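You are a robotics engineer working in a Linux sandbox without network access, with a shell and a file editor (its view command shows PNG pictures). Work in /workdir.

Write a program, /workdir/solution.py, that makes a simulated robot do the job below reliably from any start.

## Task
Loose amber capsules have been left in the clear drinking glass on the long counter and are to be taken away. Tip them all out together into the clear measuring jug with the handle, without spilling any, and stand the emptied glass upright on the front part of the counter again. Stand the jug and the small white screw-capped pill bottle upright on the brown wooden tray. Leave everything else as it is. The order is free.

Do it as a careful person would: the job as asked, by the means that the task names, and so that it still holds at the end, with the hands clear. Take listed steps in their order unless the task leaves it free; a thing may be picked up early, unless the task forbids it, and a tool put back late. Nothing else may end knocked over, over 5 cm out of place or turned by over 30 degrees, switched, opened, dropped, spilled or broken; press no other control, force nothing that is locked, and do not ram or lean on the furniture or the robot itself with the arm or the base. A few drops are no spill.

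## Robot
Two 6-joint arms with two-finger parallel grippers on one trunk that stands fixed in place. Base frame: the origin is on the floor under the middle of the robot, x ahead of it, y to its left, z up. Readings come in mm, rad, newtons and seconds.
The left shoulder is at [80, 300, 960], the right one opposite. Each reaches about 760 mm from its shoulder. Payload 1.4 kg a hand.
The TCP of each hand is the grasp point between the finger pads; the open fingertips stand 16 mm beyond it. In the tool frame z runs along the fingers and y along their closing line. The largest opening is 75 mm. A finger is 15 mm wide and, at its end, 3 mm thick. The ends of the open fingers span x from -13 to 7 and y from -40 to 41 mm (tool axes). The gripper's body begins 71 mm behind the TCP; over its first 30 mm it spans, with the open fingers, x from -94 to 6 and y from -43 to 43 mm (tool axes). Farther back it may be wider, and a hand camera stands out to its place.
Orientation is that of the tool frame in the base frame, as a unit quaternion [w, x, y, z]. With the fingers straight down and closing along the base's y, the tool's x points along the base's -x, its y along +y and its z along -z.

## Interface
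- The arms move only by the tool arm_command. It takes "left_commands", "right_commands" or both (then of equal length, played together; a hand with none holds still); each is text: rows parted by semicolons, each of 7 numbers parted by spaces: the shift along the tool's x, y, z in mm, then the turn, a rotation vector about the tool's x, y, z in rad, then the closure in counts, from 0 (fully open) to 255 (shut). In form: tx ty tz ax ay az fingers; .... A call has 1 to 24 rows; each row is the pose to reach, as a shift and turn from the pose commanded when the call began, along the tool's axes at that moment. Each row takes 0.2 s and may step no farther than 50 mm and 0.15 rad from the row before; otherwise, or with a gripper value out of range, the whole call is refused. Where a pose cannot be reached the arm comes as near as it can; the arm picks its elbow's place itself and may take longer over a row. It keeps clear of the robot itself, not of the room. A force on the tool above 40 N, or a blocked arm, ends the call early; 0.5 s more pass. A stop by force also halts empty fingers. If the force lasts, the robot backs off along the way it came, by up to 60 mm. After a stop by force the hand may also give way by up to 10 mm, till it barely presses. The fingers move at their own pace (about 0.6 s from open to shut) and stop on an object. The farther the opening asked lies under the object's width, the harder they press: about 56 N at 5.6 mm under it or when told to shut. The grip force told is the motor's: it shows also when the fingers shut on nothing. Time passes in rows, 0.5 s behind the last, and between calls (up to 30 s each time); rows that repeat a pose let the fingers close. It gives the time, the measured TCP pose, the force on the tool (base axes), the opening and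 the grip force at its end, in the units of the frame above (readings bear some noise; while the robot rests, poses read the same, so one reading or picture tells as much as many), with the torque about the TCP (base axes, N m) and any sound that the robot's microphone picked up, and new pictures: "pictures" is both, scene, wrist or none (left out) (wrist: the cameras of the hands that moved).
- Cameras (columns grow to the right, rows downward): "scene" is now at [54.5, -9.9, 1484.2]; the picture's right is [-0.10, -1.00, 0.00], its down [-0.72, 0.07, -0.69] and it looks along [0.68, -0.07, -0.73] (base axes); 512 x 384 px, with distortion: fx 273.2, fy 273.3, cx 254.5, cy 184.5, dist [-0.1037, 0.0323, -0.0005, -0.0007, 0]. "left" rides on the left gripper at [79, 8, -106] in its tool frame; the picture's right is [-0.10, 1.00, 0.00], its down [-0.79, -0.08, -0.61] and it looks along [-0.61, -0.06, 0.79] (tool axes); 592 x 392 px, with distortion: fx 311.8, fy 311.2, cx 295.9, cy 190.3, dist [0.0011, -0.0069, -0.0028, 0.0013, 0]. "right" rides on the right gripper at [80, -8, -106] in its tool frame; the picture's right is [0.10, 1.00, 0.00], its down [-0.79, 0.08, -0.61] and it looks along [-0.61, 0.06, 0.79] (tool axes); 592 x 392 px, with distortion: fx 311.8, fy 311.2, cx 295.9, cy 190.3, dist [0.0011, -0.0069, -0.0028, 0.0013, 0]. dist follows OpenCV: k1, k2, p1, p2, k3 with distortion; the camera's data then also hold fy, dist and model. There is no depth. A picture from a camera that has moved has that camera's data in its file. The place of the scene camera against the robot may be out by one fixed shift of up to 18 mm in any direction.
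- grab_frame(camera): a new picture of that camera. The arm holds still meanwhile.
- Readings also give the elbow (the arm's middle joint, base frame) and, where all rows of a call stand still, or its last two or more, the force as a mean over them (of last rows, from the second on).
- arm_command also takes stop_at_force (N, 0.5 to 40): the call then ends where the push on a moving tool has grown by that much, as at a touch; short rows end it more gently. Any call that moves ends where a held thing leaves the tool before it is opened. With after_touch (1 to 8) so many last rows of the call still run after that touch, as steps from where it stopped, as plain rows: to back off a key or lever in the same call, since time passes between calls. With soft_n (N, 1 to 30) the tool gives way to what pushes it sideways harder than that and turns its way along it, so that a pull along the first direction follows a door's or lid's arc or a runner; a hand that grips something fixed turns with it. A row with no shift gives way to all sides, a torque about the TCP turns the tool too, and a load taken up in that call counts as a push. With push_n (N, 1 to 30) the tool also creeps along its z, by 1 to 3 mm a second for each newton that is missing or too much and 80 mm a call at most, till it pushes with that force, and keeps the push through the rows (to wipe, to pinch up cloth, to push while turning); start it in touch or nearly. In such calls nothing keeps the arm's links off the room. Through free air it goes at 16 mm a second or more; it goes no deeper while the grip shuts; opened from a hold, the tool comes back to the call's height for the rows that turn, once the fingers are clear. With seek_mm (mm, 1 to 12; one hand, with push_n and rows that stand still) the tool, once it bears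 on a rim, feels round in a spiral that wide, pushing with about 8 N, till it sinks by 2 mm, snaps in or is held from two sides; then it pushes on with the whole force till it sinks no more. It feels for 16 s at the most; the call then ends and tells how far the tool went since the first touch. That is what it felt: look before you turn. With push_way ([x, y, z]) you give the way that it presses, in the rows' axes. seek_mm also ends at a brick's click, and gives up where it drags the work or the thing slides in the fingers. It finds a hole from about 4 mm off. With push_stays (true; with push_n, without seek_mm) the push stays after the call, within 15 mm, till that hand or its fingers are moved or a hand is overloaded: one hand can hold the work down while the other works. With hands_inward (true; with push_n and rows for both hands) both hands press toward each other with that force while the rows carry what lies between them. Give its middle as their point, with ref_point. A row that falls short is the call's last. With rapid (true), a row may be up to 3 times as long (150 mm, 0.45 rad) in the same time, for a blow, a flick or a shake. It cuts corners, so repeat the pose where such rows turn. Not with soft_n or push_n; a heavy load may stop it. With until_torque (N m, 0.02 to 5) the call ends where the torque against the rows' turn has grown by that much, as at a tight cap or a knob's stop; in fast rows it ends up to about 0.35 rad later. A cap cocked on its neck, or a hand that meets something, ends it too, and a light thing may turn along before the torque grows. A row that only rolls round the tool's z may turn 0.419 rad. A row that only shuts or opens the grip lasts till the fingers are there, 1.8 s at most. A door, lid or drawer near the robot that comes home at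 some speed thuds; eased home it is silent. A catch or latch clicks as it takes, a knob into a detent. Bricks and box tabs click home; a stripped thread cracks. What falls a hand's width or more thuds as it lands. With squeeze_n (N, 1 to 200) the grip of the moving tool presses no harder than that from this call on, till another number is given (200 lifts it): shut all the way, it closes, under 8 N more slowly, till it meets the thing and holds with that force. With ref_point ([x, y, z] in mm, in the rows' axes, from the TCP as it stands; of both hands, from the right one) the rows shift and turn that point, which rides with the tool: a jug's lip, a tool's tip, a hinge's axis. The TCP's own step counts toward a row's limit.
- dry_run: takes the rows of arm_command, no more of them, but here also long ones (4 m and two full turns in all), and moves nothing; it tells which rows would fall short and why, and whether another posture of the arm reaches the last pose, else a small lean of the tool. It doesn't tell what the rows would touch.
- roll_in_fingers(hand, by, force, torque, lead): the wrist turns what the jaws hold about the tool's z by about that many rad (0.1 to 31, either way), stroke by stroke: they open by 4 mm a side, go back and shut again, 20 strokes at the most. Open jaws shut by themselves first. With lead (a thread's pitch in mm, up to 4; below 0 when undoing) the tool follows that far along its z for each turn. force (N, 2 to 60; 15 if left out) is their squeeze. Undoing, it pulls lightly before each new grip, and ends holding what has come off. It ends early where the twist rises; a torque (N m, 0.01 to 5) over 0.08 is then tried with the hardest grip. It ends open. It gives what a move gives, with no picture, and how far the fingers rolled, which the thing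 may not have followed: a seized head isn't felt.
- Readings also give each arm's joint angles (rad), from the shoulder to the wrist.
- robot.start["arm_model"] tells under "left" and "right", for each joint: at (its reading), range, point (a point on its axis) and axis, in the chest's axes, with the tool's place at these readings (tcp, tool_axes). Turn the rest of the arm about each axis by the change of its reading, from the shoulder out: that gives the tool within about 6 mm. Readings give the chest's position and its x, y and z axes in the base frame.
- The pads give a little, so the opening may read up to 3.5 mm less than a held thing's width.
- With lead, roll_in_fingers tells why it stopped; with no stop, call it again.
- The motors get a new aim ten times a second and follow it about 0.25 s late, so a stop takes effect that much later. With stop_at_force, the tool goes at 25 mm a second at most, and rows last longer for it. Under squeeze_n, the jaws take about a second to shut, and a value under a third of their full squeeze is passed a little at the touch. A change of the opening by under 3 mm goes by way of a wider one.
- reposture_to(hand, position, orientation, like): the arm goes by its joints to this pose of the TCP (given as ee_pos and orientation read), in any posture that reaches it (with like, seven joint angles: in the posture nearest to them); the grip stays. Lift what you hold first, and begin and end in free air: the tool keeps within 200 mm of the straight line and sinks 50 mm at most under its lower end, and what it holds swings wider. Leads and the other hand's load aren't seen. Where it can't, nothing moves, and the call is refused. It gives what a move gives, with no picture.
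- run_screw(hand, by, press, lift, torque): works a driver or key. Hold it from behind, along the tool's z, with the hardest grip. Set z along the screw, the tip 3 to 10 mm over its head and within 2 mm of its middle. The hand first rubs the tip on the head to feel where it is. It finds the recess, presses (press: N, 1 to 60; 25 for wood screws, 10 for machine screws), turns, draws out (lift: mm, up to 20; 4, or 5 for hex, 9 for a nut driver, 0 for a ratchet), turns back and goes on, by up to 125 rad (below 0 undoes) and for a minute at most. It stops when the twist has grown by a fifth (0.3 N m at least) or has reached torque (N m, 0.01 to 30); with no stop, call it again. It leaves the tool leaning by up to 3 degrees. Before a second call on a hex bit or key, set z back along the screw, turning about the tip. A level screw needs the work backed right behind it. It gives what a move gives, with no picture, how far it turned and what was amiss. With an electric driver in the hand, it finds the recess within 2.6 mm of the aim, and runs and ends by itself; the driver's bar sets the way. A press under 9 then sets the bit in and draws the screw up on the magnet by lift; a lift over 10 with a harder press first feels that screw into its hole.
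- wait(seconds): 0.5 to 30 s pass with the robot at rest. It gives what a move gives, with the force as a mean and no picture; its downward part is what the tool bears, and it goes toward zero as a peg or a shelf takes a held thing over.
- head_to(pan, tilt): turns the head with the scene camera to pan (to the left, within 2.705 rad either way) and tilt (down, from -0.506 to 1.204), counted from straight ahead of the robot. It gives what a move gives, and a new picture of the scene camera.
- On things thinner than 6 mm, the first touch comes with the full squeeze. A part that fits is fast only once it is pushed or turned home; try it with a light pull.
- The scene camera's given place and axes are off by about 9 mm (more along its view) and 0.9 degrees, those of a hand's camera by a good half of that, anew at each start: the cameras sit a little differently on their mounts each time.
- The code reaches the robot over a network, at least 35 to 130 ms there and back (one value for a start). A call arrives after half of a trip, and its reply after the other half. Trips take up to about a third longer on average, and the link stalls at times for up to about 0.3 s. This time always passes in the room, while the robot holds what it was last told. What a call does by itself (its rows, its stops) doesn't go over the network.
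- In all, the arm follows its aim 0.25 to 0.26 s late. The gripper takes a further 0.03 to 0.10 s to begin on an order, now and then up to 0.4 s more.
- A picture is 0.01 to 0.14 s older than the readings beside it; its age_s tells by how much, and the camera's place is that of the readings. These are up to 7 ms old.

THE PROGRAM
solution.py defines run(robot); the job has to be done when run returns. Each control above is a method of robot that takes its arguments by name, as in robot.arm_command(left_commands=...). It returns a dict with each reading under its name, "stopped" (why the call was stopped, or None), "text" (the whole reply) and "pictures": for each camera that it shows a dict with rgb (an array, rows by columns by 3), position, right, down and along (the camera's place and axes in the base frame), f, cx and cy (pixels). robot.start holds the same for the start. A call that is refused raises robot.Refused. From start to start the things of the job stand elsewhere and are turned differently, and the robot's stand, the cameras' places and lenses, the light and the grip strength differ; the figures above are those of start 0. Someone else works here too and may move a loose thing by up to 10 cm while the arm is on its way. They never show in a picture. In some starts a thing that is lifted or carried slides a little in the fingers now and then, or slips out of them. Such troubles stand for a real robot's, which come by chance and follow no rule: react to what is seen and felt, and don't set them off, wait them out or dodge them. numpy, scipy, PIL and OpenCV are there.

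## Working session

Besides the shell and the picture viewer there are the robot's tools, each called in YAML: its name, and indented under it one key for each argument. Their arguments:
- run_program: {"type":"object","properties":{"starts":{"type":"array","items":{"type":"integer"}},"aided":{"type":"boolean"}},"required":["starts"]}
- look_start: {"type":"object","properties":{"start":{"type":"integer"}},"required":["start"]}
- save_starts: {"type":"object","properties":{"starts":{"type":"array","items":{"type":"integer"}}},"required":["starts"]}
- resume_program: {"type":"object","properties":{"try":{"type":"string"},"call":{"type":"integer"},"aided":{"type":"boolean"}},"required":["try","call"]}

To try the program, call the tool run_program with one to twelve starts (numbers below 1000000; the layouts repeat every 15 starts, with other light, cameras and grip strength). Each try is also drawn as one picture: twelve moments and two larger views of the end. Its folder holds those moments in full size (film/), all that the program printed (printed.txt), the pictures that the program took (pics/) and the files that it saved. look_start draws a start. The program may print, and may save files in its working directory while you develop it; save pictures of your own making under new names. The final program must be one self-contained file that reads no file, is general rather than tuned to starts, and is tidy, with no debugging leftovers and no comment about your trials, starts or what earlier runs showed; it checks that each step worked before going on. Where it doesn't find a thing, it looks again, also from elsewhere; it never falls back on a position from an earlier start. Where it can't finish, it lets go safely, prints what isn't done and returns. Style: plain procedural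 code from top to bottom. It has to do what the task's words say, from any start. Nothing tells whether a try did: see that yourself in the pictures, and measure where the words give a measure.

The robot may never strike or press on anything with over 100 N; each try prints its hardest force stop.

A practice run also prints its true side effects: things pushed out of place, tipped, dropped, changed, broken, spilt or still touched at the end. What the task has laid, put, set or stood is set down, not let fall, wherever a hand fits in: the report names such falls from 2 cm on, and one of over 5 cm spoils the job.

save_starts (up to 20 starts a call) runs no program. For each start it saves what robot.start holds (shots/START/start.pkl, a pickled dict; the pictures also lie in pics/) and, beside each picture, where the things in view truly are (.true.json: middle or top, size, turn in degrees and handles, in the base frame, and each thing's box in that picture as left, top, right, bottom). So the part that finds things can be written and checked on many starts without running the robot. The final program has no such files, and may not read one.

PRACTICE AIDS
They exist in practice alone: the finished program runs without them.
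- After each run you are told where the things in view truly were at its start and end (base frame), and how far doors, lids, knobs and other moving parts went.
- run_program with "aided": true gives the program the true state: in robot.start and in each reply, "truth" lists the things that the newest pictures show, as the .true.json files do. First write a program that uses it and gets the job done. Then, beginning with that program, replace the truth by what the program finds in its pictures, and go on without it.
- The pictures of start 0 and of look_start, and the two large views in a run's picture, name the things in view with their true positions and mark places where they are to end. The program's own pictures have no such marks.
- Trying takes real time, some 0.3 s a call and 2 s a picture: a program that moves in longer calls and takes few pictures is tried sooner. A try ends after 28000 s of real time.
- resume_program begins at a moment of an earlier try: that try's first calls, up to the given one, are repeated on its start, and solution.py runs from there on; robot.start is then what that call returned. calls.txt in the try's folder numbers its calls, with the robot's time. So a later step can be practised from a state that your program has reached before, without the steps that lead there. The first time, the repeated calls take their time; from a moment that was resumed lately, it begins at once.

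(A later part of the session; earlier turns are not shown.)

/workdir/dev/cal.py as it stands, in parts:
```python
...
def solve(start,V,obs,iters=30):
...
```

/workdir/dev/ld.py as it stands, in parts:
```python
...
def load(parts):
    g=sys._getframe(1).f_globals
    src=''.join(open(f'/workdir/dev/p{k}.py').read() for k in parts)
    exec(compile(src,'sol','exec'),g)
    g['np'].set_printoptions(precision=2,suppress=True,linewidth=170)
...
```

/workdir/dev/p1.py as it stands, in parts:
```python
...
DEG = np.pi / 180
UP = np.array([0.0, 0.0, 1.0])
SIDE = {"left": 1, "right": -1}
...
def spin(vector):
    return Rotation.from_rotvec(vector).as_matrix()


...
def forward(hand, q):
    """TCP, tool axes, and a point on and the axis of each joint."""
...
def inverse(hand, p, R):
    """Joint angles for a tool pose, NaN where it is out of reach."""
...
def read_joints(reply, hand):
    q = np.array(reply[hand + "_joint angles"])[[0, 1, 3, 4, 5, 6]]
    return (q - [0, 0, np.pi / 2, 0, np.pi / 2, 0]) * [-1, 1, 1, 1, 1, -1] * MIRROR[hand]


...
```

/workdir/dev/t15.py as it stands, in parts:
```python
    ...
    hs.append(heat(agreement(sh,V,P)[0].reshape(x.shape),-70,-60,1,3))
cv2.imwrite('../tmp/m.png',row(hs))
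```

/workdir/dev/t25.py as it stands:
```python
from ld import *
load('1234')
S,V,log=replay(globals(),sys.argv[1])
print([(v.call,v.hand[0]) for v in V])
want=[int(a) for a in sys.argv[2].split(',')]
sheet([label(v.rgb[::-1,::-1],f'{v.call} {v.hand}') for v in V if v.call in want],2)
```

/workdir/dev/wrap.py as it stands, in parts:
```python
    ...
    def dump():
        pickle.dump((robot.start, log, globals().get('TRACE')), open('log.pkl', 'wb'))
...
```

```bash
cd /workdir
for s in 4 5; do echo == $s; grep -v "  other\|  miss\|closed" runs/008_start$s/notes.txt | cut -c1-170 | tail -n +11; done
```

```text
== 4
#30 pick glass left -13.75 [-13.7  29.2  15.3 -13.5  -0.    0. ] -2.47
#33    glass [-2.3 -3.7  2.1] 0.46 1.00
#36    jug [ 3.7 -1.5  3.2] 0.19 0.81
#36    glass [-0.2  4.3 -1.9] 0.42 2.00
#36   final [599.4 168.  857.2] [-2.5  0.6  0.2]
#39   width 67.80 56.90
#41   width 67.80 56.90
#43 hold glass [ 1.4 -0.  -3.4] [1.4 4.1] [0.35 0.36 0.31 0.08] 1.02
#49 hold glass [ 2.9  0.  -1.1] [1.4 3.8] [0.37 0.36 0.35 0.15] 1.02
#49    jug [-4.7  2.3  1.1] 0.27 1.19
#49    bottle [-3.  -2.9  3.9] 0.45 1.00
#49 pour [576.8  27.4 861. ] [-24.   28.6 -30.1  34.5  10.   -6.4 -32.   36.8 -36.5  43.   34.4  58.8 -42.6  53.9 -52.1  46.6  68.8 113.1]
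#55    jug [ 2.6  0.6 -1.9] 0.32 1.76
#55    bottle [ 2.7  2.6 -0.9] 0.41 1.00
#62 left in glass [0.00 1.44]
#62 put glass left [529.8 208.5 858.3] -11.03 [-11.   13.3  35.6 -16.4  -0.    0. ] -0.72
#66 hold glass [6.8 0.  4.4] [ 0.6 -0.4] [0.12 0.10 0.05 0.04] 1.06
#66    jug [ 2.2 -0.1 -0.4] 0.17 0.62
#70   down [529.8 208.5 858.3] [ 0.7  0.3 -1.2] [0.10 -0.50 -0.30]
#75    glass [ 1.   2.4 -1.3] 0.31 1.00
#77    glass [ 1.8 -3.5 -5. ] 0.27 1.98
#77 found glass [533.3 207.6 852. ] 2.88
#77 pick jug right 22.15 [ 27.5  40.7 -27.2  23.5  -4.3   7.9] 13.50
#81    jug [-4.5 -2.   0.9] 0.20 1.26
#81    glass [ 1.2 -2.5  0.3] 0.25 0.74
#81   final [577.1  25.9 859.6] [-4.5 -2.   0.9]
#87   width 6.50 57.40
#89   width 6.50 57.30
#91 hold jug [-4.2 -1.  -1.7] [-1.9  2.1] [0.21 0.20 0.16 0.17] 1.15
#91 put jug right [ 572.3 -196.5  865.3] 11.42 [ 3.2 21.   1.6 14.1  6.6  0.3] 13.88
#95 hold jug [  1.1   1.4 -14.3] [-0.5  2.7] [0.21 0.21 0.24 0.20] 1.20
#95    tray [ 2.5 -6.9  2.8] 0.61 0.60
#100   down [ 575.1 -203.4  868.1] [ 1.6  0.5 -0.7] [-0.60 -0.10 0.30]
#105    jug [-2.4 -1.6  0.8] 0.23 0.93
#108    jug [2.6 0.8 1.4] 0.26 1.88
#108 handle 237.00 0.12 0.11
#110    jug [-0.2  0.1  0.3] 0.26 2.61
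#110 handle 180.00 0.13 0.12
#112    jug [-0.1 -0.  -0.2] 0.25 3.50
#112 handle 180.00 0.16 0.10
#112 found jug [ 576.6 -203.6  867.5] 180.00
#112 pick bottle left 10.04 [10.   1.8 43.6 -7.5  0.  -0. ] -0.57
#116    bottle [-2.2 -0.6  1.2] 0.41 1.00
#121    bottle [ 0.1 -0.4 -0.5] 0.36 2.00
#121    glass [-3.3  3.2  5.1] 0.15 1.00
#121   final [460.1 370.1 862.4] [-2.1 -1.1  0.7]
#125   width 51.20 56.80
#127   width 51.20 56.70
#129 hold bottle [-0.1  0.   4.7] [-0.8  1.2] [0.31 0.29 0.23 0.22] 1.05
#129 put bottle left [526.9   8.5 858.3] -31.98 [-32.   30.8   7.2  -0.1  -0.    0. ] -0.08
#137 hold bottle [ 9.   0.  -5.8] [-4.6 -5.7] [0.10 0.10 0.09 0.10] 0.86
#137    tray [ 3.   6.4 -4. ] 0.57 0.81
#137    jug [ 8.6  1.7 -1.5] 0.13 0.85
#137    glass [-0.7  2.1  0.4] 0.24 0.47
#145 TROUBLE stopped in row 2 (left hand): the arm was blocked; the commanded pose is now the measured one
#147    tray [-4.2  0.8  1.5] 0.81 0.93
#149    tray [-3.5  0.4  1.2] 0.69 1.93
#149 found tray [ 571.9 -295.6  859.9] 91.16
#149    jug [-6.5 -0.1 -1.6] 0.17 1.82
#149 handle 180.00 0.25 0.15
#149 found jug [ 578.7 -202.   864.4] 180.00
#151    glass [-2.3 -3.1  2.7] 0.27 0.60
#153    glass [-2.4 -1.3  2.6] 0.30 1.19
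#155    glass [ 0.1 -0.4 -0.2] 0.23 2.19
#155 found glass [525.8 205.7 862.9] 2.88
#155 put bottle left [526.9   8.5 858.3] -31.98 [-32.   30.8   7.2  -0.1  -0.    0. ] -0.16
#160 hold bottle [ 1.  -0.  -5.5] [-4.9 -7.5] [0.10 0.11 0.09 0.11] 0.80
#160    tray [-0.8  6.1  0.2] 0.44 0.62
#160    jug [ 2.9  4.8 -1.6] 0.14 0.89
#160    glass [ 5.6 -3.  -1.5] 0.24 0.42
#169 TROUBLE the left hand doesn't get to its place
#169 put bottle left [526.9   8.5 858.3] -31.98 [-32.   32.7   0.1   9.1  -0.   -0. ] -0.29
#173 hold bottle [1.4 0.  3.3] [-1.4 -1.4] [0.15 0.12 0.13 0.11] 0.79
#173    tray [ 8.5  1.5 -1.7] 0.54 0.77
#173    jug [-3.8  1.7 -0.1] 0.13 0.89
#182 TROUBLE stopped in row 2 (left hand): the arm was blocked; the commanded pose is now the measured one
#184    tray [-4.3 -1.1 -0.4] 0.82 0.94
#186    tray [-3.5 -6.5  1.3] 0.69 1.93
#186 found tray [ 571.8 -295.7  859.2] 91.20
#186    jug [-1.7 -9.1  3.3] 0.20 1.83
#186 handle 180.00 0.22 0.14
#186 found jug [ 576.2 -204.6  866.1] 180.00
#188    glass [-6.3  2.5  2. ] 0.26 0.74
#190    glass [ 0.3  0.1 -1. ] 0.30 1.48
#190 found glass [525.5 205.2 862.4] 2.88
#190 put bottle left [526.9   8.5 858.3] -31.98 [-32.   31.7   3.5   5.3  -0.   -0. ] -0.16
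#195 hold bottle [-2.3  0.   1.6] [-1.6 -3. ] [0.15 0.15 0.14 0.12] 0.72
#195    tray [ 5.3 -1.6 -2.8] 0.48 0.73
#195    jug [3.7 4.2 2.4] 0.12 0.87
#204 TROUBLE stopped in row 2 (left hand): the arm was blocked; the commanded pose is now the measured one
#206    tray [-1.   5.6 -0.6] 0.81 0.95
#208    tray [-2.4 -4.1  2.4] 0.72 1.95
#208 found tray [ 573.7 -295.8  858.2] 91.31
#208    jug [-3.3 -4.2 -2.8] 0.20 1.81
#208 handle 180.00 0.22 0.14
#208 found jug [ 576.6 -204.5  865.7] 180.00
#210    glass [0.9 0.5 1. ] 0.27 0.63
#212    glass [-2.3 -1.4  3.9] 0.30 1.26
#214    glass [ 2.5  1.2 -4.3] 0.24 2.26
#214 found glass [526.6 205.5 863. ] 2.88
#214 put bottle left [526.9   8.5 858.3] -31.98 [-32.   31.6   4.8   3.   -0.   -0. ] -0.16
#219 hold bottle [-1.2 -0.   2. ] [-1.  -1.9] [0.13 0.12 0.09 0.11] 0.64
#219    tray [ 9.2 -1.5 -1.2] 0.50 0.77
#219    jug [1.6 4.7 1. ] 0.12 0.88
#226 TROUBLE stopped in row 2 (left hand): the arm was blocked; the commanded pose is now the measured one
#228    tray [-6.   0.8  0.1] 0.72 0.93
#230    tray [-0.8  1.8  1. ] 0.68 1.93
#230 found tray [ 576.  -294.7  858.1] 91.11
#230    jug [-0.   0.2 -0.3] 0.20 1.80
#230 handle 180.00 0.23 0.12
#230 found jug [ 576.6 -204.3  865.4] 180.00
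#232    glass [ 1.3  0.8 -2.1] 0.25 0.53
#234    glass [-1.2 -0.4  2.6] 0.29 1.01
#236    glass [ 0.7 -0.  -1.9] 0.23 2.05
#236 found glass [527.5 205.9 861.6] 2.88
#236 put bottle left [526.9   8.5 858.3] -31.98 [-32.   31.    7.5  -0.9  -0.   -0. ] -0.19
#241 hold bottle [-1.1  0.  -0.2] [-2.  -3.3] [0.16 0.16 0.09 0.09] 0.69
#241    tray [ 0.3 -4.5 -1.3] 0.49 0.67
#241    jug [ 6.  -0.8 -0.7] 0.14 0.90
#241    glass [ 4.9  4.7 -4.4] 0.23 0.40
#249 TROUBLE stopped in row 2 (left hand): the arm was blocked; the commanded pose is now the measured one
#251    tray [-2.   2.7  1.6] 0.82 0.93
#253    tray [ 0.1 -0.2 -0.2] 0.84 1.62
#253 found tray [ 574.4 -296.7  858.2] 91.08
#253    jug [-6.3 -0.2  2.2] 0.18 1.59
#253 handle 180.00 0.19 0.12
#253 found jug [ 576.4 -205.3  866.9] 180.00
#253    glass [-2.4 -9.2  1.7] 0.22 0.41
#256    glass [ 0.9  5.4 -2.1] 0.27 0.90
#258    glass [ 0.   0.3 -0.1] 0.28 1.38
#258 found glass [531.  207.1 856.6] 2.88
#258 put bottle left [526.9   8.5 858.3] -31.98 [-32.   30.9   8.   -2.   -0.   -0. ] -0.14
#263 hold bottle [2.2 0.  0.6] [-1.2 -2.4] [0.15 0.14 0.13 0.11] 0.88
#263    tray [-1.6  1.3  0.8] 0.59 1.01
#263    jug [ 0.7  2.3 -1.4] 0.20 1.67
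#271 TROUBLE stopped in row 2 (left hand): the arm was blocked; the commanded pose is now the measured one
== 5
#34 found bottle [568.7 398.4 850.3] 0.00
#34    glass [ 1.  -1.1 -4.2] 0.45 3.36
#34 found glass [560.7 197.6 854.2] 0.00
#34 pick glass left -11.55 [-11.6  21.   28.7 -18.6   0.    0. ] -2.52
#38    tray [-0.7  1.5 -1.6] 0.75 0.73
#38    jug [-6.3  0.2  3.7] 0.32 0.84
#38    glass [-2.3  3.2 -2.1] 0.51 1.00
#41    tray [ 0.2 -0.4 -0.2] 0.69 0.73
#41    jug [ 3.6  0.1 -2.4] 0.27 1.52
#41    glass [-0.2 -2.3  3.5] 0.46 2.00
#41   final [558.3 198.5 855.7] [-2.4  0.9  1.5]
#46   width 68.80 49.30
#48   width 68.80 50.00
#50 hold glass [ 0.9 -0.  -6.4] [1.  3.7] [0.38 0.38 0.35 0.35] 0.78
#56 hold glass [ 1.9 -0.   0.3] [1.8 4.3] [0.33 0.35 0.30 0.18] 1.07
#56    jug [1.3 1.  0.6] 0.25 1.16
#56 pour [553.6  43.  856.8] [-21.9  21.  -17.4  27.7   4.   -2.4 -31.8  27.6 -21.   35.9  33.2  59.4 -43.1  43.4 -31.6  38.9  68.  110.8]
#62    jug [-0.5 -0.9  0.3] 0.30 1.71
#69 left in glass [0.00 1.50]
#69 put glass left [534.  247.8 857.8] -6.28 [ -6.3  12.7  37.1 -18.6  -0.    0. ] -0.51
#74 hold glass [-5.3 -0.   0.9] [1.5 0.7] [0.19 0.16 0.10 0.08] 1.04
#74    jug [ 3.7 -0.3  0.1] 0.21 0.44
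#74    bottle [-6.4  0.1  4.1] 0.29 1.07
#79   down [534.  247.8 857.8] [ 1.3  0.9 -4.1] [1.80 -0.60 0.60]
#80 TROUBLE a move fell short
#83    tray [ 1.6 -2.3  0.4] 0.88 0.84
#86    tray [ 0.1  0.  -0.2] 0.66 1.66
#86 found tray [ 479.1 -311.2  856.2] 83.46
#86    jug [-1.9 -0.4 -1.8] 0.20 0.52
#88    jug [-1.3 -0.4  1.3] 0.25 1.50
#88 handle 354.00 0.14 0.11
#90    jug [-0.2 -0.1  0.2] 0.25 2.43
#90 handle 354.00 0.20 0.09
#90 found jug [553.5  41.  856.9] 354.00
#92    bottle [9.5 2.6 1.2] 0.39 1.16
#94    bottle [-0.9 -0.   2.9] 0.31 2.10
#94 found bottle [570.9 401.  858.4] 0.00
#94    glass [ 2.7 -3.3  1.3] 0.17 1.77
#94 found glass [537.9 245.5 859.1] 5.57
#94 pick jug right 34.64 [ 27.8  39.2 -24.3  22.2   5.5   0.5] 14.05
#99    jug [ 0.6 -0.   0.6] 0.21 1.22
#99    bottle [-3.9  2.1 -3.1] 0.33 0.77
#99    glass [ 0.1  0.8 -0.7] 0.19 0.80
#99   final [554.1  40.9 857.5] [ 0.6 -0.   0.6]
#103   width 7.40 49.90
#105   width 7.30 50.20
#107 hold jug [-0.9 -2.7 -0.4] [-2.4  1.5] [0.18 0.14 0.15 0.15] 1.00
#107 put jug right [ 474.5 -350.9  863.2] -7.00 [-18.   -1.1  28.2  10.5   8.8  -0.5] 14.25
#113 hold jug [-0.9  3.6 -1.7] [1.6 1.9] [0.22 0.22 0.18 0.17] 1.19
#113    tray [ 5.2 -6.7  0.2] 0.58 0.60
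#125 TROUBLE the right hand doesn't get to its place
#125 put jug right [ 495.4 -218.6  863.4] 10.59 [ 0.7  4.7 21.2 11.8  7.8 -1.9] 13.87
#130 hold jug [ 6.8 -0.9 -6.3] [-2.8  4.8] [0.24 0.24 0.21 0.17] 1.29
#130    tray [-3.6  4.1  2.6] 0.49 1.14
#143 TROUBLE the right hand doesn't get to its place
#143 put jug right [ 496.3 -215.2  866. ] 11.00 [ 1.2  5.7 16.7 17.9  7.5 -1.4] 13.91
#147 hold jug [ 0.2 -1.4  0.6] [0.  7.8] [0.22 0.21 0.16 0.18] 1.28
#147    tray [-2.1  0.2 -0.3] 0.48 1.12
#160 TROUBLE the right hand doesn't get to its place
#160 put jug right [ 493.4 -214.8  865.7] 11.12 [ 1.1  5.3 17.4 17.8  7.6 -0.8] 13.89
#165 hold jug [ 2.7 -1.3 -3.6] [0.3 7.4] [0.23 0.23 0.23 0.19] 1.30
#165    tray [-6.8  2.7  0.5] 0.50 1.10
#179   down [ 483.1 -211.7  866.2] [ 7.3  1.3 15.8] [-3.50 -0.60 11.20]
#184    jug [-8.5 -7.1  2.2] 0.13 0.96
#186    jug [-1.6 -0.2  1.9] 0.10 1.87
#188    jug [-128.2  -43.5   -1.8] 0.19 1.39
#188 handle 264.00 0.21 0.12
#188 found jug [ 353.7 -261.   865.2] 264.00
#188 pick jug right 37.56 [ -9.   -3.3  18.5  49.8  24.1 -34.6] 14.06
#196    tray [-10.1   2.   -1.3] 0.61 1.36
#196    jug [126.6  45.4 -10.7] 0.07 1.55
#196    bottle [ 1.   1.  -1.7] 0.39 0.88
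#196    glass [1.9 6.7 1.5] 0.15 1.00
#196 TROUBLE the jug isn't seen where it was
#196    jug [126.6  45.4 -10.7] 0.07 1.55
#198    jug [-47.4 -10.5  -7.7] 0.08 2.02
#201    jug [132.7  42.3  -6.7] 0.09 3.41
#203    jug [-1.7 -2.1  1.7] 0.04 4.05
#205    jug [-127.8  235.7   -8.2] 0.11 0.79
#207    jug [-135.   206.7   -9.4] 0.09 1.07
#209    jug [354.2 -99.1  -6.4] 0.09 2.05
#211    jug [356.1 -97.7  -8.2] 0.09 2.61
#213 TROUBLE the jug isn't seen standing upright
#213    jug [-102.2  -73.    -6.2] 0.07 3.09
#215    jug [-119.3  -86.1   -8.4] 0.07 2.57
#218    jug [-113.8  -58.6   -8.8] 0.06 3.09
#220    jug [132.8  43.   -6.4] 0.08 5.52
#222    jug [ 129.6 -351.3   -7.1] 0.12 0.45
#224    jug [131.4  41.9  -5. ] 0.08 5.50
#226    jug [ -29.5 -346.4   -5.8] 0.11 0.35
#229    jug [  -2.2 -365.9   -8.1] 0.11 0.29
#231 TROUBLE the jug isn't seen standing upright
#231    jug [-2.7  4.3 -0.3] 0.03 5.02
#233    jug [-132.2  -73.9   -8.5] 0.07 2.42
#236    jug [-132.2  -74.8   -8.2] 0.09 1.65
#238    jug [-3.   0.9  2.2] 0.04 5.09
#240    jug [ 126.6 -350.9   -8.7] 0.10 0.45
#242    jug [   9.5 -266.1   -6.6] 0.10 0.51
#244    jug [ -31.5 -345.2  -13.4] 0.10 0.34
#247    jug [ -13.7 -357.    -4.5] 0.10 0.30
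#249 TROUBLE the jug isn't seen standing upright
```

```bash
cd /workdir/dev; cat > t26.py <<'E'
from ld import *
load('1234')
# truth timeline and hold errors
NAMES={'glass':'tooth glass','jug':'measuring jug','bottle':'pill bottle','tray':'wooden tray'}
def truth_at(log,k,name,back=2):
    for j in range(k-1,max(k-1-back,-1),-1):
        for t in log[j][2].get('truth') or []:
            if t.get('name')==name: return t
if __name__=='__main__':
  st,log,T=pickle.load(open(f'/workdir/runs/{sys.argv[1]}/log.pkl','rb'))
  print([x for x in log[4][2]['truth'] if 'jug' in x['name']])
  for n in NAMES:
    last=None
    for k in range(1,len(log)+1):
        t=truth_at(log,k,NAMES[n],1)
        if t:
            v=np.r_[t.get('centre',t.get('middle')),t['size'],t['yaw']]
            if last is None or np.abs(v-last).max()>2: print(n,k,v.round().astype(int),end='; ')
            last=v
    print()
E
python3 t26.py 008_start4; python3 t26.py 008_start5 | tail -4
```

```text
[{'name': 'measuring jug', 'centre': [552.0, 29.0, 932.0], 'size': [173.0, 120.0, 145.0], 'yaw': -171.0, 'tilt': 0, 'foot_top_z': [860.0, 1005.0], 'handles': [[472.0, 16.0, 940.0]]}]
glass 1 [ 589  173  910   76   74  100 -149]; glass 41 [ 577  175  925   76   74  100 -149]; glass 46 [ 589   91 1071   76   74  100 -153]; glass 50 [ 580   95 1072   76   74  100 -148]; glass 51 [ 579  109 1060   76   74  100  172]; glass 52 [ 584  110 1073   76   74  100  172]; glass 53 [ 584  110 1080   76   74  100  172]; glass 56 [ 588   85 1070   76   74  100  156]; glass 57 [ 577   53 1101   76   74  100  160]; glass 59 [ 584  108 1080   76   74  100  176]; glass 60 [ 591   93 1098   76   74  100 -152]; glass 63 [ 523  215  962   76   74  100 -150]; glass 67 [ 518  216  956   76   74  100 -150]; glass 68 [ 519  213  958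   76   74  100 -151]; glass 69 [ 521  213  925   76   74  100 -151]; glass 70 [ 521  213  912   76   74  100 -151]; 
jug 1 [ 552   29  932  173  120  145 -171]; jug 89 [ 543   23  960  173  120  145 -169]; jug 92 [ 545 -196  969  173  120  145  179]; jug 96 [ 546 -204  986  173  120  145  180]; jug 97 [ 550 -202  995  173  120  145  180]; jug 98 [ 551 -201 1000  173  120  145  180]; jug 99 [ 552 -201  967  173  120  145  180]; jug 100 [ 552 -201  955  173  120  145  180]; jug 101 [ 556 -199  940  173  120  145  179]; 
bottle 1 [ 446  377  908   52   52   96 -138]; bottle 127 [ 441  374  943   52   52   96 -138]; bottle 132 [ 401  157  919   52   52   96 -175]; bottle 133 [526   5 910  52  52  96 176]; bottle 161 [527   8 911  52  52  96 176]; bottle 162 [525  11 911  52  52  96 176]; bottle 215 [525  12 911  52  52  96 176]; bottle 237 [525  13 911  52  52  96 176]; bottle 264 [524  15 911  52  52  96 176]; bottle 272 [ 195  379 1096   52   52   96 -123]; 
tray 1 [ 567 -293  877  360  136   34   92]; 
glass 1 [ 544  208  910   76   74  100 -145]; glass 48 [ 530  210  928   76   74  100 -145]; glass 53 [ 557  111 1073   76   74  100 -151]; glass 58 [ 552  133 1061   76   74  100  172]; glass 59 [ 557  132 1072   76   74  100  172]; glass 60 [ 558  132 1077   76   74  100  172]; glass 63 [ 563  105 1068   76   74  100  155]; glass 64 [ 552   71 1094   76   74  100  158]; glass 66 [ 556  131 1081   76   74  100  173]; glass 67 [ 561  114 1098   76   74  100 -151]; glass 70 [ 513  260  962   76   74  100 -140]; glass 75 [ 516  260  958   76   74  100 -140]; glass 76 [ 519  257  960   76   74  100 -140]; glass 77 [ 520  256  927   76   74  100 -140]; glass 79 [ 520  257  910   76   74  100 -140]; 
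jug 1 [554  49 932 173 120 145  -5]; jug 105 [547  41 960 173 120 145  -3]; jug 108 [ 506 -170  992  173  120  145  -26]; jug 109 [ 470 -356  969  173  120  145  -45]; jug 114 [ 475 -363  969  173  120  145  -44]; jug 115 [ 481 -364  979  173  120  145  -44]; jug 116 [ 486 -365  984  173  120  145  -44]; jug 117 [ 495 -366  965  173  120  145  -44]; jug 126 [ 465 -372 1065  173  120  145  -46]; jug 127 [ 486 -236  944  173  120  145  -30]; jug 131 [ 483 -232  945  173  120  145  -30]; jug 132 [ 485 -220  966  173  120  145  -28]; jug 133 [ 493 -217  986  173  120  145  -28]; jug 134 [ 501 -220  991  173  120  145  -29]; jug 135 [ 507 -219  966  173  120  145  -29]; jug 144 [ 475 -216  958  173  120  145  -28]; jug 149 [ 485 -219  969  173  120  145  -29]; jug 150 [ 495 -216  988  173  120  145  -28]; jug 151 [ 498 -218  989  173  120  145  -29]; jug 152 [ 507 -218  966  173  120  145  -29]; jug 161 [ 477 -214 1083  173  120  145  -29]; jug 162 [ 473 -212  953  173  120  145  -28]; jug 166 [ 467 -213  955  173  120  145  -29]; jug 167 [ 468 -213  974  173  120  145  -29]; jug 168 [ 481 -212  990  173  120  145  -29]; jug 169 [ 487 -214  994  173  120  145  -29]; jug 170 [ 491 -214  966  173  120  145  -29]; jug 180 [ 473 -215  956  173  120  145  -20]; 
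bottle 1 [546 409 908  52  52  96 -61]; 
tray 1 [ 470 -305  877  360  136   34   85]; tray 126 [ 459 -305  877  360  136   34   82]; tray 144 [ 456 -305  877  360  136   34   83]; tray 161 [ 452 -304  877  360  136   34   84]; tray 166 [ 448 -303  877  360  136   34   85]; 
```

```bash
cd /workdir/dev; python3 t25.py 008_start4 126,128,129,136,137,159 >/dev/null
```

```text
(no output)
```

View /workdir/tmp/m.png

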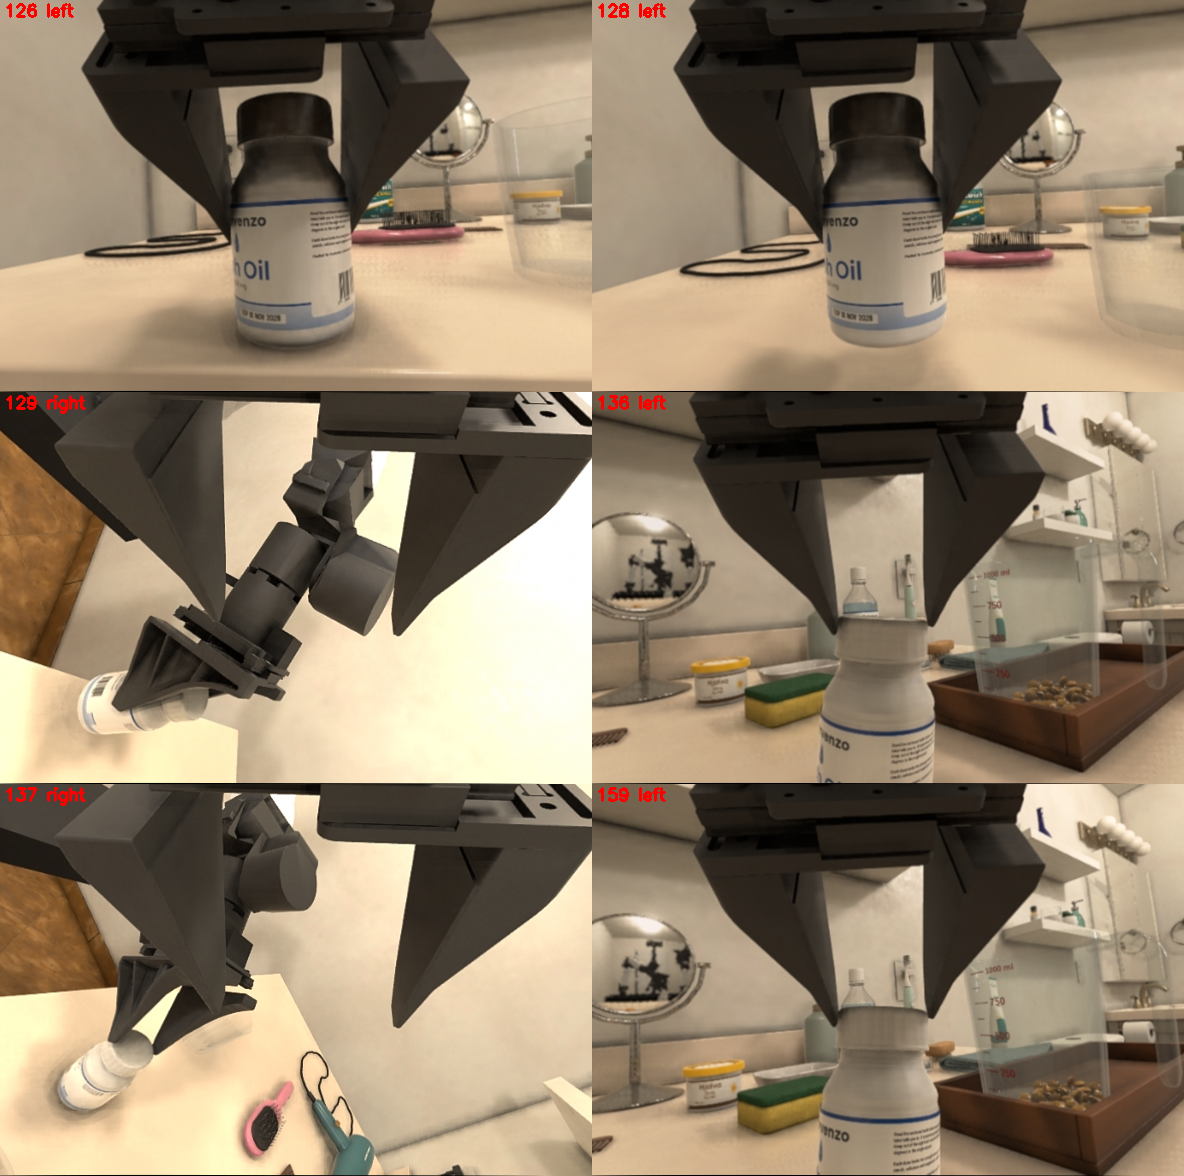

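```bash
cd /workdir/dev; cat > t27.py <<'E'
from ld import *
load('1234')
def qpose(r,h): return np.array(r[h+'_ee_pos']),Rotation.from_quat(np.roll(r[h+'_orientation'],-1)).as_matrix()
def series(run):
    st,log,T=pickle.load(open(f'/workdir/runs/{run}/log.pkl','rb'))
    out={h:[] for h in SIDE};aim={h:forward(h,read_joints(st,h))[:2] for h in SIDE}
    for k,(n,kw,r) in enumerate(log):
        if n=='reposture_to':
            aim[kw['hand']]=np.array(kw['position']),Rotation.from_quat(np.roll(kw['orientation'],-1)).as_matrix()
        if n!='arm_command': continue
        for h in SIDE:
            if h+'_commands' not in kw: continue
            rows=np.array([[float(v) for v in x.split()] for x in kw[h+'_commands'].split(';')])
            p0,R0=aim[h];P=p0+rows[:,:3]@R0.T;R=R0@spin(rows[:,3:6]);aim[h]=P[-1],R[-1]
            bad=bool(r['stopped']) or 'out of reach' in r['text']
            out[h].append(dict(k=k+1,aims=inverse(h,P,R),q=read_joints(r,h),bad=bad,op=r[h+'_opening'],cl=rows[-1,6],F=r[h+'_wrist_force'],t=r['time_s']))
            if bad: aim[h]=forward(h,read_joints(r,h))[:2]
    return out
if __name__=='__main__':
    D={s:series(s) for s in ['008_start%d'%k for k in (0,3,4,5,7,8)]+['007_start4','006_start1']}
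    pickle.dump(D,open('../tmp/ser.pkl','wb'))
    np.set_printoptions(precision=2,suppress=True,linewidth=200,floatmode='fixed',sign=' ')
    prev=None
    for d in D['008_start5']['right']:
        if 94<d['k']<128: print(d['k'],len(d['aims']),'%5.1f'%d['op'],'daim',(d['aims'][-1]-prev['aims'][-1])/DEG,'read-aim',(d['q']-d['aims'][-1])/DEG,d['F'])
        prev=d
E
python3 t27.py
```

```text
95 15  74.9 daim [  8.58 -18.72  14.45 -15.50 -28.23 -56.43] read-aim [-0.24  0.67 -0.17  0.21  0.50  0.22] [5.0, 0.9, 1.4]
96 15  74.9 daim [  7.56   0.74   2.06 -19.15 -24.26 -49.11] read-aim [-0.00 -0.65  0.24  0.86  0.06  0.35] [0.4, 0.2, 0.8]
100 5  47.9 daim [ 0.00  0.00  0.00  0.00  0.00  0.00] read-aim [-0.00 -0.65  0.24  0.45 -0.06  0.35] [-2.1, -2.3, -0.2]
101 8  47.9 daim [ 0.28  4.49  1.33 -5.37 -0.22  0.56] read-aim [-0.16 -0.78 -0.46  0.84  0.28 -0.21] [-0.3, -1.4, 1.4]
102 8  47.9 daim [ 0.29  5.20 -1.05 -4.71 -0.23  0.48] read-aim [-0.17 -0.88  0.47  0.56  0.22 -0.18] [-3.5, -2.7, -0.1]
103 5   7.4 daim [ 0.00  0.00  0.00  0.00  0.00  0.00] read-aim [-0.05 -0.54  0.07  0.56  0.39 -0.12] [-4.6, -3.0, -0.1]
105 11   7.3 daim [ -0.00   1.09 -12.10  11.71   0.00  -0.00] read-aim [-0.05  0.03  0.94  1.23 -0.12 -0.18] [-6.5, -3.8, -5.0]
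108 15   7.3 daim [-20.09 -34.28  41.11  -7.36  -1.60   2.42] read-aim [ 0.33  1.42  0.05  1.31 -0.70 -0.42] [0.7, 0.4, -3.3]
109 15   7.3 daim [-26.06  -9.27  15.34  -5.86   5.56  -4.04] read-aim [ 0.26  0.78  0.41  1.68 -0.87 -0.17] [2.8, -0.2, 0.1]
114 5   7.3 daim [-0.45  3.04 -3.58  1.91  0.33 -2.40] read-aim [ 0.14  0.03  1.12  1.03 -0.57  0.00] [-3.6, 1.4, -4.0]
115 2   7.3 daim [ 0.00 -1.55 -0.71 -1.77  0.16  0.94] read-aim [ 0.14  1.24  1.02  2.22 -0.57 -0.71] [0.4, -0.4, -3.3]
116 2   7.3 daim [-0.00  0.00 -0.00 -0.91  0.10  0.12] read-aim [ 0.14  1.24  0.80  2.10 -0.44 -0.72] [2.5, -0.6, -2.2]
117 8   7.3 daim [ 0.00  1.90  7.70 -8.00 -0.00 -0.00] read-aim [ 0.02 -0.49 -0.60  0.82  0.03 -0.26] [-0.2, 0.0, 2.5]
118 2   7.3 daim [ 0.00  0.33  0.83  1.91 -1.00 -1.04] read-aim [ 0.02 -0.82 -1.32 -1.10  0.97  0.72] [0.9, -0.3, 4.9]
119 2   7.3 daim [-0.00  0.33  0.75  1.21 -0.33 -0.36] read-aim [ 0.14 -1.33 -1.61 -2.71  1.18  1.08] [0.5, -1.5, 7.2]
120 2   7.3 daim [ 0.00  0.47  0.38  1.53 -0.47 -0.36] read-aim [ 0.14 -1.79 -1.99 -4.23  1.65  1.32] [0.0, -0.8, 7.7]
121 2   7.3 daim [-0.00  0.47  0.38  1.53 -0.46 -0.27] read-aim [ 0.14 -2.26 -2.25 -5.88  2.11  1.47] [-1.1, 0.5, 8.8]
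122 2   7.3 daim [-0.00  0.47  0.29  0.51 -0.46 -0.17] read-aim [-0.09 -2.73 -2.43 -6.39  2.57  1.53] [-1.7, 0.0, 9.9]
123 2   7.3 daim [ 0.00  0.47  0.00  0.00 -0.04 -0.08] read-aim [ 0.02 -3.20 -2.43 -6.45  2.62  1.61] [-3.2, 1.0, 9.6]
124 2   7.3 daim [-0.00  0.47 -0.00  0.00 -0.26 -0.08] read-aim [ 0.02 -3.67 -2.43 -6.45  2.88  1.63] [-4.6, 1.6, 9.6]
125 2   7.3 daim [-0.00  0.47  0.00 -0.00 -0.26 -0.03] read-aim [-0.09 -3.97 -2.66 -6.39  3.14  1.67] [-5.4, 1.5, 11.1]
126 14   7.0 daim [ -0.00   7.44 -49.78  41.85   0.00  -0.00] read-aim [ 0.03 -0.24  1.34  0.40 -0.07 -0.05] [-4.3, 1.2, -5.3]
127 14   7.0 daim [ 19.60  -4.46  38.69 -34.63  -1.28   1.70] read-aim [-0.55 -0.94 -0.85  0.02 -0.11 -0.26] [0.6, -1.7, 4.2]
```

```bash
cd /workdir/dev; cat > t28.py <<'E'
from ld import *
load('1234')
from scipy.optimize import least_squares
D=pickle.load(open('../tmp/ser.pkl','rb'))
def torques(h,q,which):
    p,R,points,axes=forward(h,q)
    if which is None:
        centres=np.concatenate([(points[:,:-1]+points[:,1:])/2,(p+R@[-44,0,-100])[:,None]],1);w=np.outer([0,1.5,1.0,.5,.4,.6],-9.81*UP)
        return np.stack([(np.cross(centres[:,j:]-points[:,j,None],w[j:]).sum(1)*axes[:,j]).sum(-1)/1000 for j in range(6)],1)
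    return (np.cross(p[:,None]-points,-UP)*axes).sum(-1)/1000
def kind(d): return 0 if d['cl']<200 else 1 if d['op']>60 else 2 if d['op']>30 else 3
import matplotlib;matplotlib.use('Agg');import matplotlib.pyplot as plt
fig,ax=plt.subplots(6,4,figsize=(15,13))
for c,(run,h) in enumerate([('008_start0','left'),('008_start0','right'),('008_start7','left'),('008_start8','right')]):
    L=D[run][h]
    for a,b in zip(L,L[1:]):
        if b['bad']: continue
        tq=torques(h,b['q'][None],None)[0];A=np.vstack([a['aims'][-1],b['aims']])
        for j in range(6):
            mv=(b['q'][j]-a['q'][j])/DEG;last=(A[-1,j]-A[max(-5,-len(A)),j])/DEG
            if abs(mv)>.3 and (len(A)<5 or abs(last)>.7):
                w=np.sign(mv if len(A)<5 else last)
                ax[j,c].plot(tq[j] if j else b['q'][0],(b['q'][j]-A[-1,j])/DEG,'^' if w>0 else 'v',color='krgb'[kind(b)],mfc='none' if w>0 else None,ms=5)
    ax[0,c].set_title(run+h)
for a in ax.ravel(): a.grid()
plt.tight_layout();plt.savefig('../tmp/m.png',dpi=85)
E
python3 t28.py
```

```text
Traceback (most recent call last):
  File "/workdir/dev/t28.py", line 12, in <module>
    import matplotlib;matplotlib.use('Agg');import matplotlib.pyplot as plt
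    ^^^^^^^^^^^^^^^^^
ModuleNotFoundError: No module named 'matplotlib'
```

View /workdir/tmp/m.png

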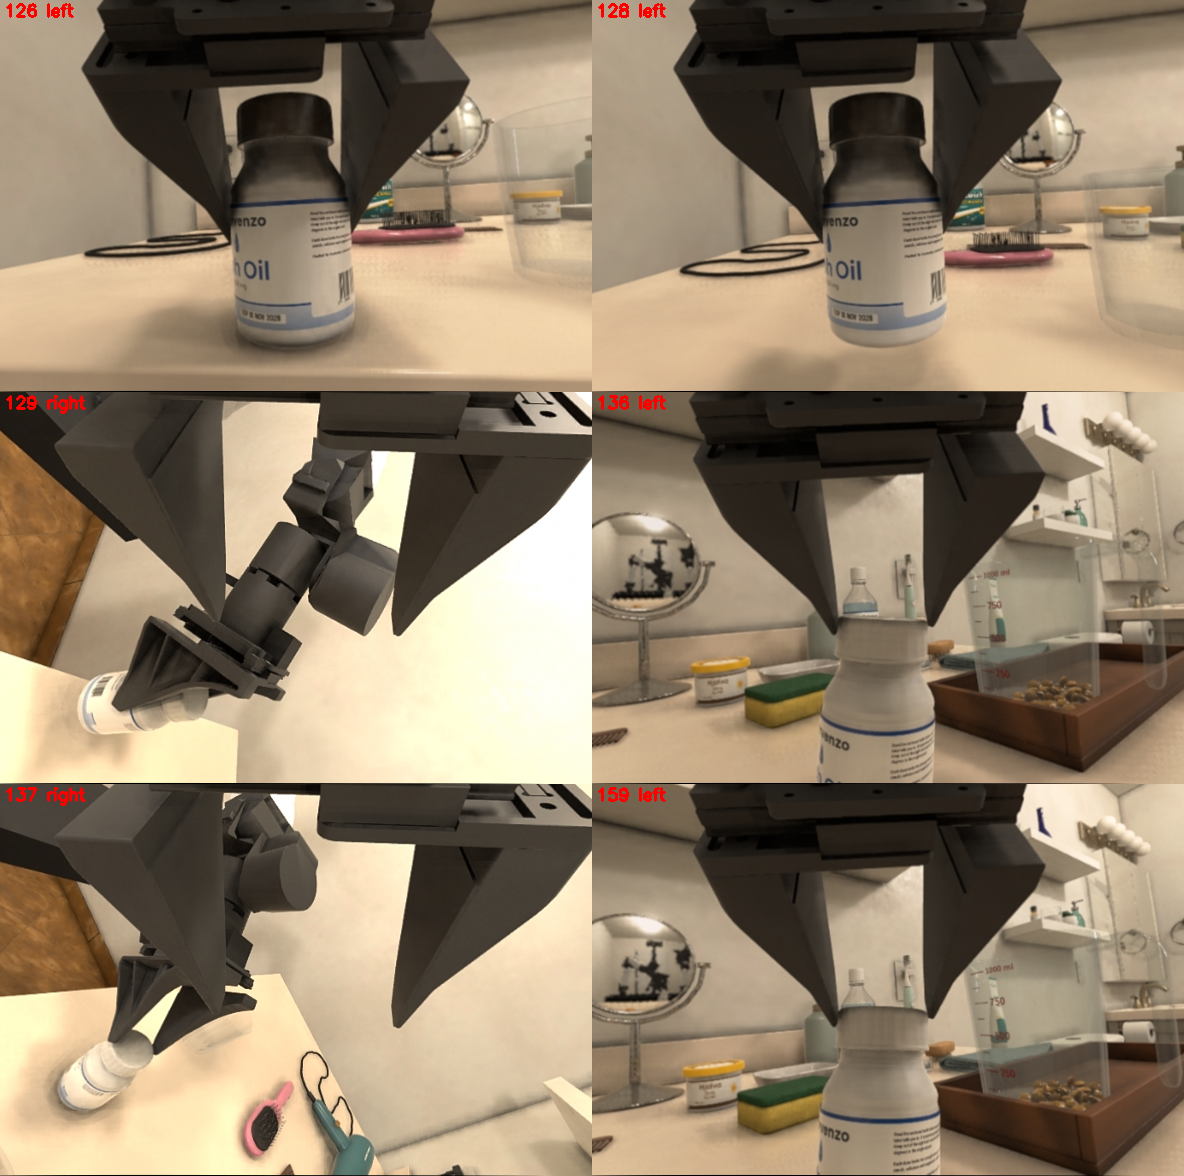

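```bash
cd /workdir/dev; cat > t28.py <<'E'
from ld import *
load('1234')
from scipy.optimize import least_squares
np.set_printoptions(precision=2,suppress=True,linewidth=200,floatmode='fixed',sign=' ')
D=pickle.load(open('../tmp/ser.pkl','rb'))
def torques(h,q,which):
    p,R,points,axes=forward(h,q)
    if which is None:
        centres=np.concatenate([(points[:,:-1]+points[:,1:])/2,(p+R@[-44,0,-100])[:,None]],1);w=np.outer([0,1.5,1.0,.5,.4,.6],-9.81*UP)
        return np.stack([(np.cross(centres[:,j:]-points[:,j,None],w[j:]).sum(1)*axes[:,j]).sum(-1)/1000 for j in range(6)],1)
    return (np.cross(p[:,None]-points,-UP)*axes).sum(-1)/1000
def kind(d): return 0 if d['cl']<200 else 1 if d['op']>60 else 2 if d['op']>30 else 3
rows=[]
for ri,run in enumerate(D):
  for h in SIDE:
    L=D[run][h]
    for a,b in zip(L,L[1:]):
        if b['bad'] or a['bad'] or (run=='008_start4' and b['k']>135) or (run=='008_start5' and b['k']>116): continue
        tq=torques(h,b['q'][None],None)[0];tl=torques(h,b['q'][None],1)[0];A=np.vstack([a['aims'][-1],b['aims']])
        for j in range(6):
            mv=(b['q'][j]-a['q'][j])/DEG;last=(A[-1,j]-A[max(-5,-len(A)),j])/DEG
            if abs(mv)>.3 and (len(A)<5 or abs(last)>.5 and last*mv>0):
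                rows.append([ri,SIDE[h],j,np.sign(mv),tq[j],tl[j],kind(b),(b['q'][j]-A[-1,j])/DEG,len(A)<5,abs(last),b['k']])
X=np.array(rows)
for j in range(6):
    print('joint',j+1)
    for ri in list(range(len(D)))+[None]:
      out=''
      for s in (1,-1):
        x=X[(X[:,2]==j)&(X[:,1]==s)&((X[:,0]==ri)|(ri is None))&(X[:,6]==0)]
        A=np.c_[np.ones(len(x)),-x[:,3],x[:,4],-x[:,3]*np.abs(x[:,4])];A=A[:,:2] if j==0 else A
        c=np.linalg.solve(A.T@A+1e-2*np.eye(A.shape[1]),A.T@x[:,7]);out+=f'  n{len(x):3d} {c} rms {np.std(x[:,7]-A@c):.2f}'
      print(ri,out)
    x=X[(X[:,2]==j)];A=np.c_[-x[:,3],x[:,4],-x[:,3]*np.abs(x[:,4]),x[:,5:6]*(x[:,6:7]==[1,2,3]),-x[:,3]*x[:,8],np.ones(len(x))];c=np.linalg.solve(A.T@A+1e-3*np.eye(A.shape[1]),A.T@x[:,7])
    print('ALL f,g,fg,glass,bottle,jug,short,const',c,'rms',np.array([np.std((x[:,7]-A@c)[x[:,6]==k]) for k in range(4)]),'torque range',x[:,4].min().round(1),x[:,4].max().round(1))
E
python3 t28.py 2>&1 | grep -v Warn
```

```text
joint 1
0   n 21 [-0.06  0.22] rms 0.12  n 19 [ 0.02  0.23] rms 0.17
1   n 22 [-0.08  0.22] rms 0.20  n 26 [-0.01  0.20] rms 0.13
2   n 18 [ 0.00  0.15] rms 0.10  n 24 [ 0.02  0.24] rms 0.10
3   n 20 [-0.02  0.38] rms 0.37  n 21 [ 0.03  0.25] rms 0.12
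4   n 21 [ 0.09  0.41] rms 0.43  n 58 [ 0.01  0.21] rms 0.18
5   n 24 [-0.04  0.25] rms 0.24  n 26 [-0.08  0.15] rms 0.19
6   n 35 [ 0.04  0.16] rms 0.10  n 14 [-0.01  0.22] rms 0.08
7   n 19 [ 0.03  0.28] rms 0.16  n 35 [ 0.01  0.22] rms 0.17
None   n180 [-0.00  0.25] rms 0.26  n223 [-0.00  0.21] rms 0.16
ALL f,g,fg,glass,bottle,jug,short,const [ 0.23  0.00  0.00  0.00  0.00  0.00  0.09 -0.00] rms [ 0.21  0.24  0.10  0.21] torque range 0.0 0.0
joint 2
0   n 18 [ 0.01  0.16  0.02  0.07] rms 0.19  n 26 [ 0.03  0.09  0.02  0.07] rms 0.16
1   n 24 [ 0.09  0.32 -0.00  0.05] rms 0.19  n 29 [-0.05  0.35  0.02  0.04] rms 0.22
2   n 20 [ 0.03  0.25  0.00  0.05] rms 0.13  n 25 [ 0.12 -0.10  0.02  0.10] rms 0.18
3   n 15 [-1.97  1.95  0.35 -0.19] rms 1.91  n 17 [-0.10  0.22  0.02  0.05] rms 0.15
4   n 22 [-0.43  0.26  0.07  0.02] rms 0.25  n 54 [ 0.04  0.07 -0.00  0.07] rms 0.24
5   n 29 [-0.36  0.57  0.05  0.01] rms 0.27  n 26 [-0.10  0.12  0.02  0.06] rms 0.23
6   n 63 [-0.02  0.15  0.00  0.07] rms 0.13  n 10 [-0.01  0.11  0.01  0.06] rms 0.17
7   n 23 [ 0.19 -0.03 -0.01  0.11] rms 0.20  n 34 [-0.12  0.28  0.03  0.05] rms 0.25
None   n214 [-0.30  0.38  0.06  0.03] rms 0.64  n221 [-0.03  0.15  0.02  0.06] rms 0.23
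ALL f,g,fg,glass,bottle,jug,short,const [ 0.29  0.04  0.05  1.71  0.69  0.99  0.01 -0.18] rms [ 0.48  0.24  0.33  0.52] torque range -0.1 13.2
joint 3
0   n 19 [ 0.48 -0.33 -0.10  0.12] rms 0.35  n 27 [-0.20 -0.73  0.03  0.19] rms 0.30
1   n 26 [-0.73  0.00  0.17  0.07] rms 0.27  n 32 [-1.82 -0.35  0.34  0.12] rms 0.34
2   n 22 [ 0.39 -0.31 -0.07  0.13] rms 0.19  n 27 [ 0.51 -0.75 -0.12  0.20] rms 0.24
3   n 18 [-10.82 -19.66   1.72   3.73] rms 4.25  n 15 [ 0.71  0.49 -0.14 -0.03] rms 0.27
4   n 26 [ 1.15  0.34 -0.20 -0.02] rms 0.39  n 53 [-0.13  0.20  0.02  0.01] rms 0.34
5   n 33 [ 1.33  1.23 -0.24 -0.18] rms 0.49  n 33 [ 0.53  0.08 -0.08  0.02] rms 0.36
6   n 72 [-0.29 -0.24  0.09  0.13] rms 0.21  n 11 [-0.18 -0.65  0.05  0.18] rms 0.17
7   n 26 [ 0.42  0.11 -0.06  0.08] rms 0.30  n 38 [-0.08  0.50  0.02 -0.04] rms 0.39
None   n242 [-1.10 -2.03  0.20  0.45] rms 1.41  n236 [-0.15 -0.05  0.03  0.06] rms 0.35
ALL f,g,fg,glass,bottle,jug,short,const [-1.02  0.08  0.26  1.99  1.00  0.97 -0.11 -0.47] rms [ 1.04  0.36  0.40  0.62] torque range 4.0 6.2
joint 4
0   n 20 [ 0.40  0.10 -0.31  0.29] rms 0.29  n 31 [ 0.21  0.14 -0.10  0.33] rms 0.33
1   n 27 [-0.14  0.03  0.16  0.35] rms 0.21  n 30 [ 0.46  0.08 -0.45  0.39] rms 0.25
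2   n 25 [-0.19 -0.08  0.31  0.55] rms 0.25  n 27 [ 0.09  0.26  0.02  0.21] rms 0.26
3   n 20 [ 0.61  1.14  0.44 -0.11] rms 2.32  n 17 [-0.07  0.33  0.31 -0.01] rms 0.26
4   n 27 [ 0.20  0.29 -0.10  0.05] rms 0.40  n 58 [ 0.00  0.02  0.10  0.30] rms 0.42
5   n 32 [ 0.15  0.36 -0.12  0.13] rms 0.37  n 32 [-0.07  0.20  0.03  0.19] rms 0.29
6   n 67 [-0.05  0.13  0.06  0.33] rms 0.18  n 12 [ 0.37  0.35 -0.37  0.24] rms 0.25
7   n 23 [-0.39  0.01  0.39  0.45] rms 0.30  n 31 [ 0.04 -0.05  0.06  0.57] rms 0.34
None   n241 [ 0.28  0.42 -0.17  0.08] rms 0.80  n238 [ 0.07  0.03 -0.02  0.43] rms 0.34
ALL f,g,fg,glass,bottle,jug,short,const [ 0.22 -0.07  0.22 15.92  8.16  7.55  0.03  0.16] rms [ 0.62  0.36  0.38  1.05] torque range -0.2 1.3
joint 5
0   n 21 [ 0.03  0.22  0.17  0.98] rms 0.17  n 26 [-0.02  0.22  0.12  1.46] rms 0.16
1   n 23 [ 0.08  0.29  0.06  1.01] rms 0.23  n 28 [ 0.02  0.31  0.53  0.49] rms 0.18
2   n 21 [ 0.02  0.14 -0.59  1.48] rms 0.15  n 25 [-0.03  0.21  0.81  0.29] rms 0.16
3   n 20 [-0.02  0.64  0.51 -0.53] rms 0.24  n 21 [-0.01  0.26  0.26  0.76] rms 0.15
4   n 24 [-0.05  0.27  0.43  0.78] rms 0.43  n 61 [-0.04  0.29  0.36  0.49] rms 0.17
5   n 26 [ 0.03  0.23  0.06  1.27] rms 0.24  n 28 [ 0.00  0.36 -0.18  0.78] rms 0.21
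6   n 46 [-0.03  0.24  0.21  0.50] rms 0.16  n 14 [-0.00  0.26  0.09  0.63] rms 0.17
7   n 19 [ 0.03  0.26  0.65  1.01] rms 0.22  n 38 [-0.01  0.21 -0.02  1.35] rms 0.19
None   n200 [ 0.00  0.25  0.17  0.95] rms 0.26  n241 [-0.02  0.27  0.25  0.78] rms 0.18
ALL f,g,fg,glass,bottle,jug,short,const [ 0.26  0.17  0.93 15.45 -1.11 -6.08 -0.01  0.00] rms [ 0.22  0.20  0.14  0.76] torque range -0.4 0.3
joint 6
0   n 20 [ 0.03  0.35  0.00 -0.00] rms 0.18  n 22 [-0.04  0.32  0.00  0.00] rms 0.25
1   n 23 [-0.07  0.38 -0.00  0.00] rms 0.21  n 28 [-0.01  0.32 -0.00  0.00] rms 0.17
2   n 18 [ 0.01  0.30  0.00  0.00] rms 0.13  n 25 [ 0.02  0.29 -0.00 -0.00] rms 0.14
3   n 19 [-0.20  0.35 -0.00 -0.00] rms 0.66  n 20 [ 0.05  0.27 -0.00  0.00] rms 0.14
4   n 22 [ 0.02  0.38  0.00 -0.00] rms 0.22  n 63 [ 0.06  0.32  0.00 -0.00] rms 0.21
5   n 26 [-0.01  0.29  0.00  0.00] rms 0.23  n 29 [-0.02  0.29 -0.00  0.00] rms 0.23
6   n 40 [-0.05  0.27 -0.00  0.00] rms 0.14  n 12 [-0.04  0.37 -0.00  0.00] rms 0.14
7   n 16 [-0.04  0.28  0.00 -0.00] rms 0.12  n 35 [ 0.03  0.26 -0.00  0.00] rms 0.20
None   n184 [-0.04  0.32 -0.00 -0.00] rms 0.28  n234 [ 0.02  0.30 -0.00  0.00] rms 0.20
ALL f,g,fg,glass,bottle,jug,short,const [ 0.31 -0.00  0.00 12.40  0.44  9.47 -0.04 -0.01] rms [ 0.24  0.18  0.15  0.43] torque range -0.0 0.0
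```

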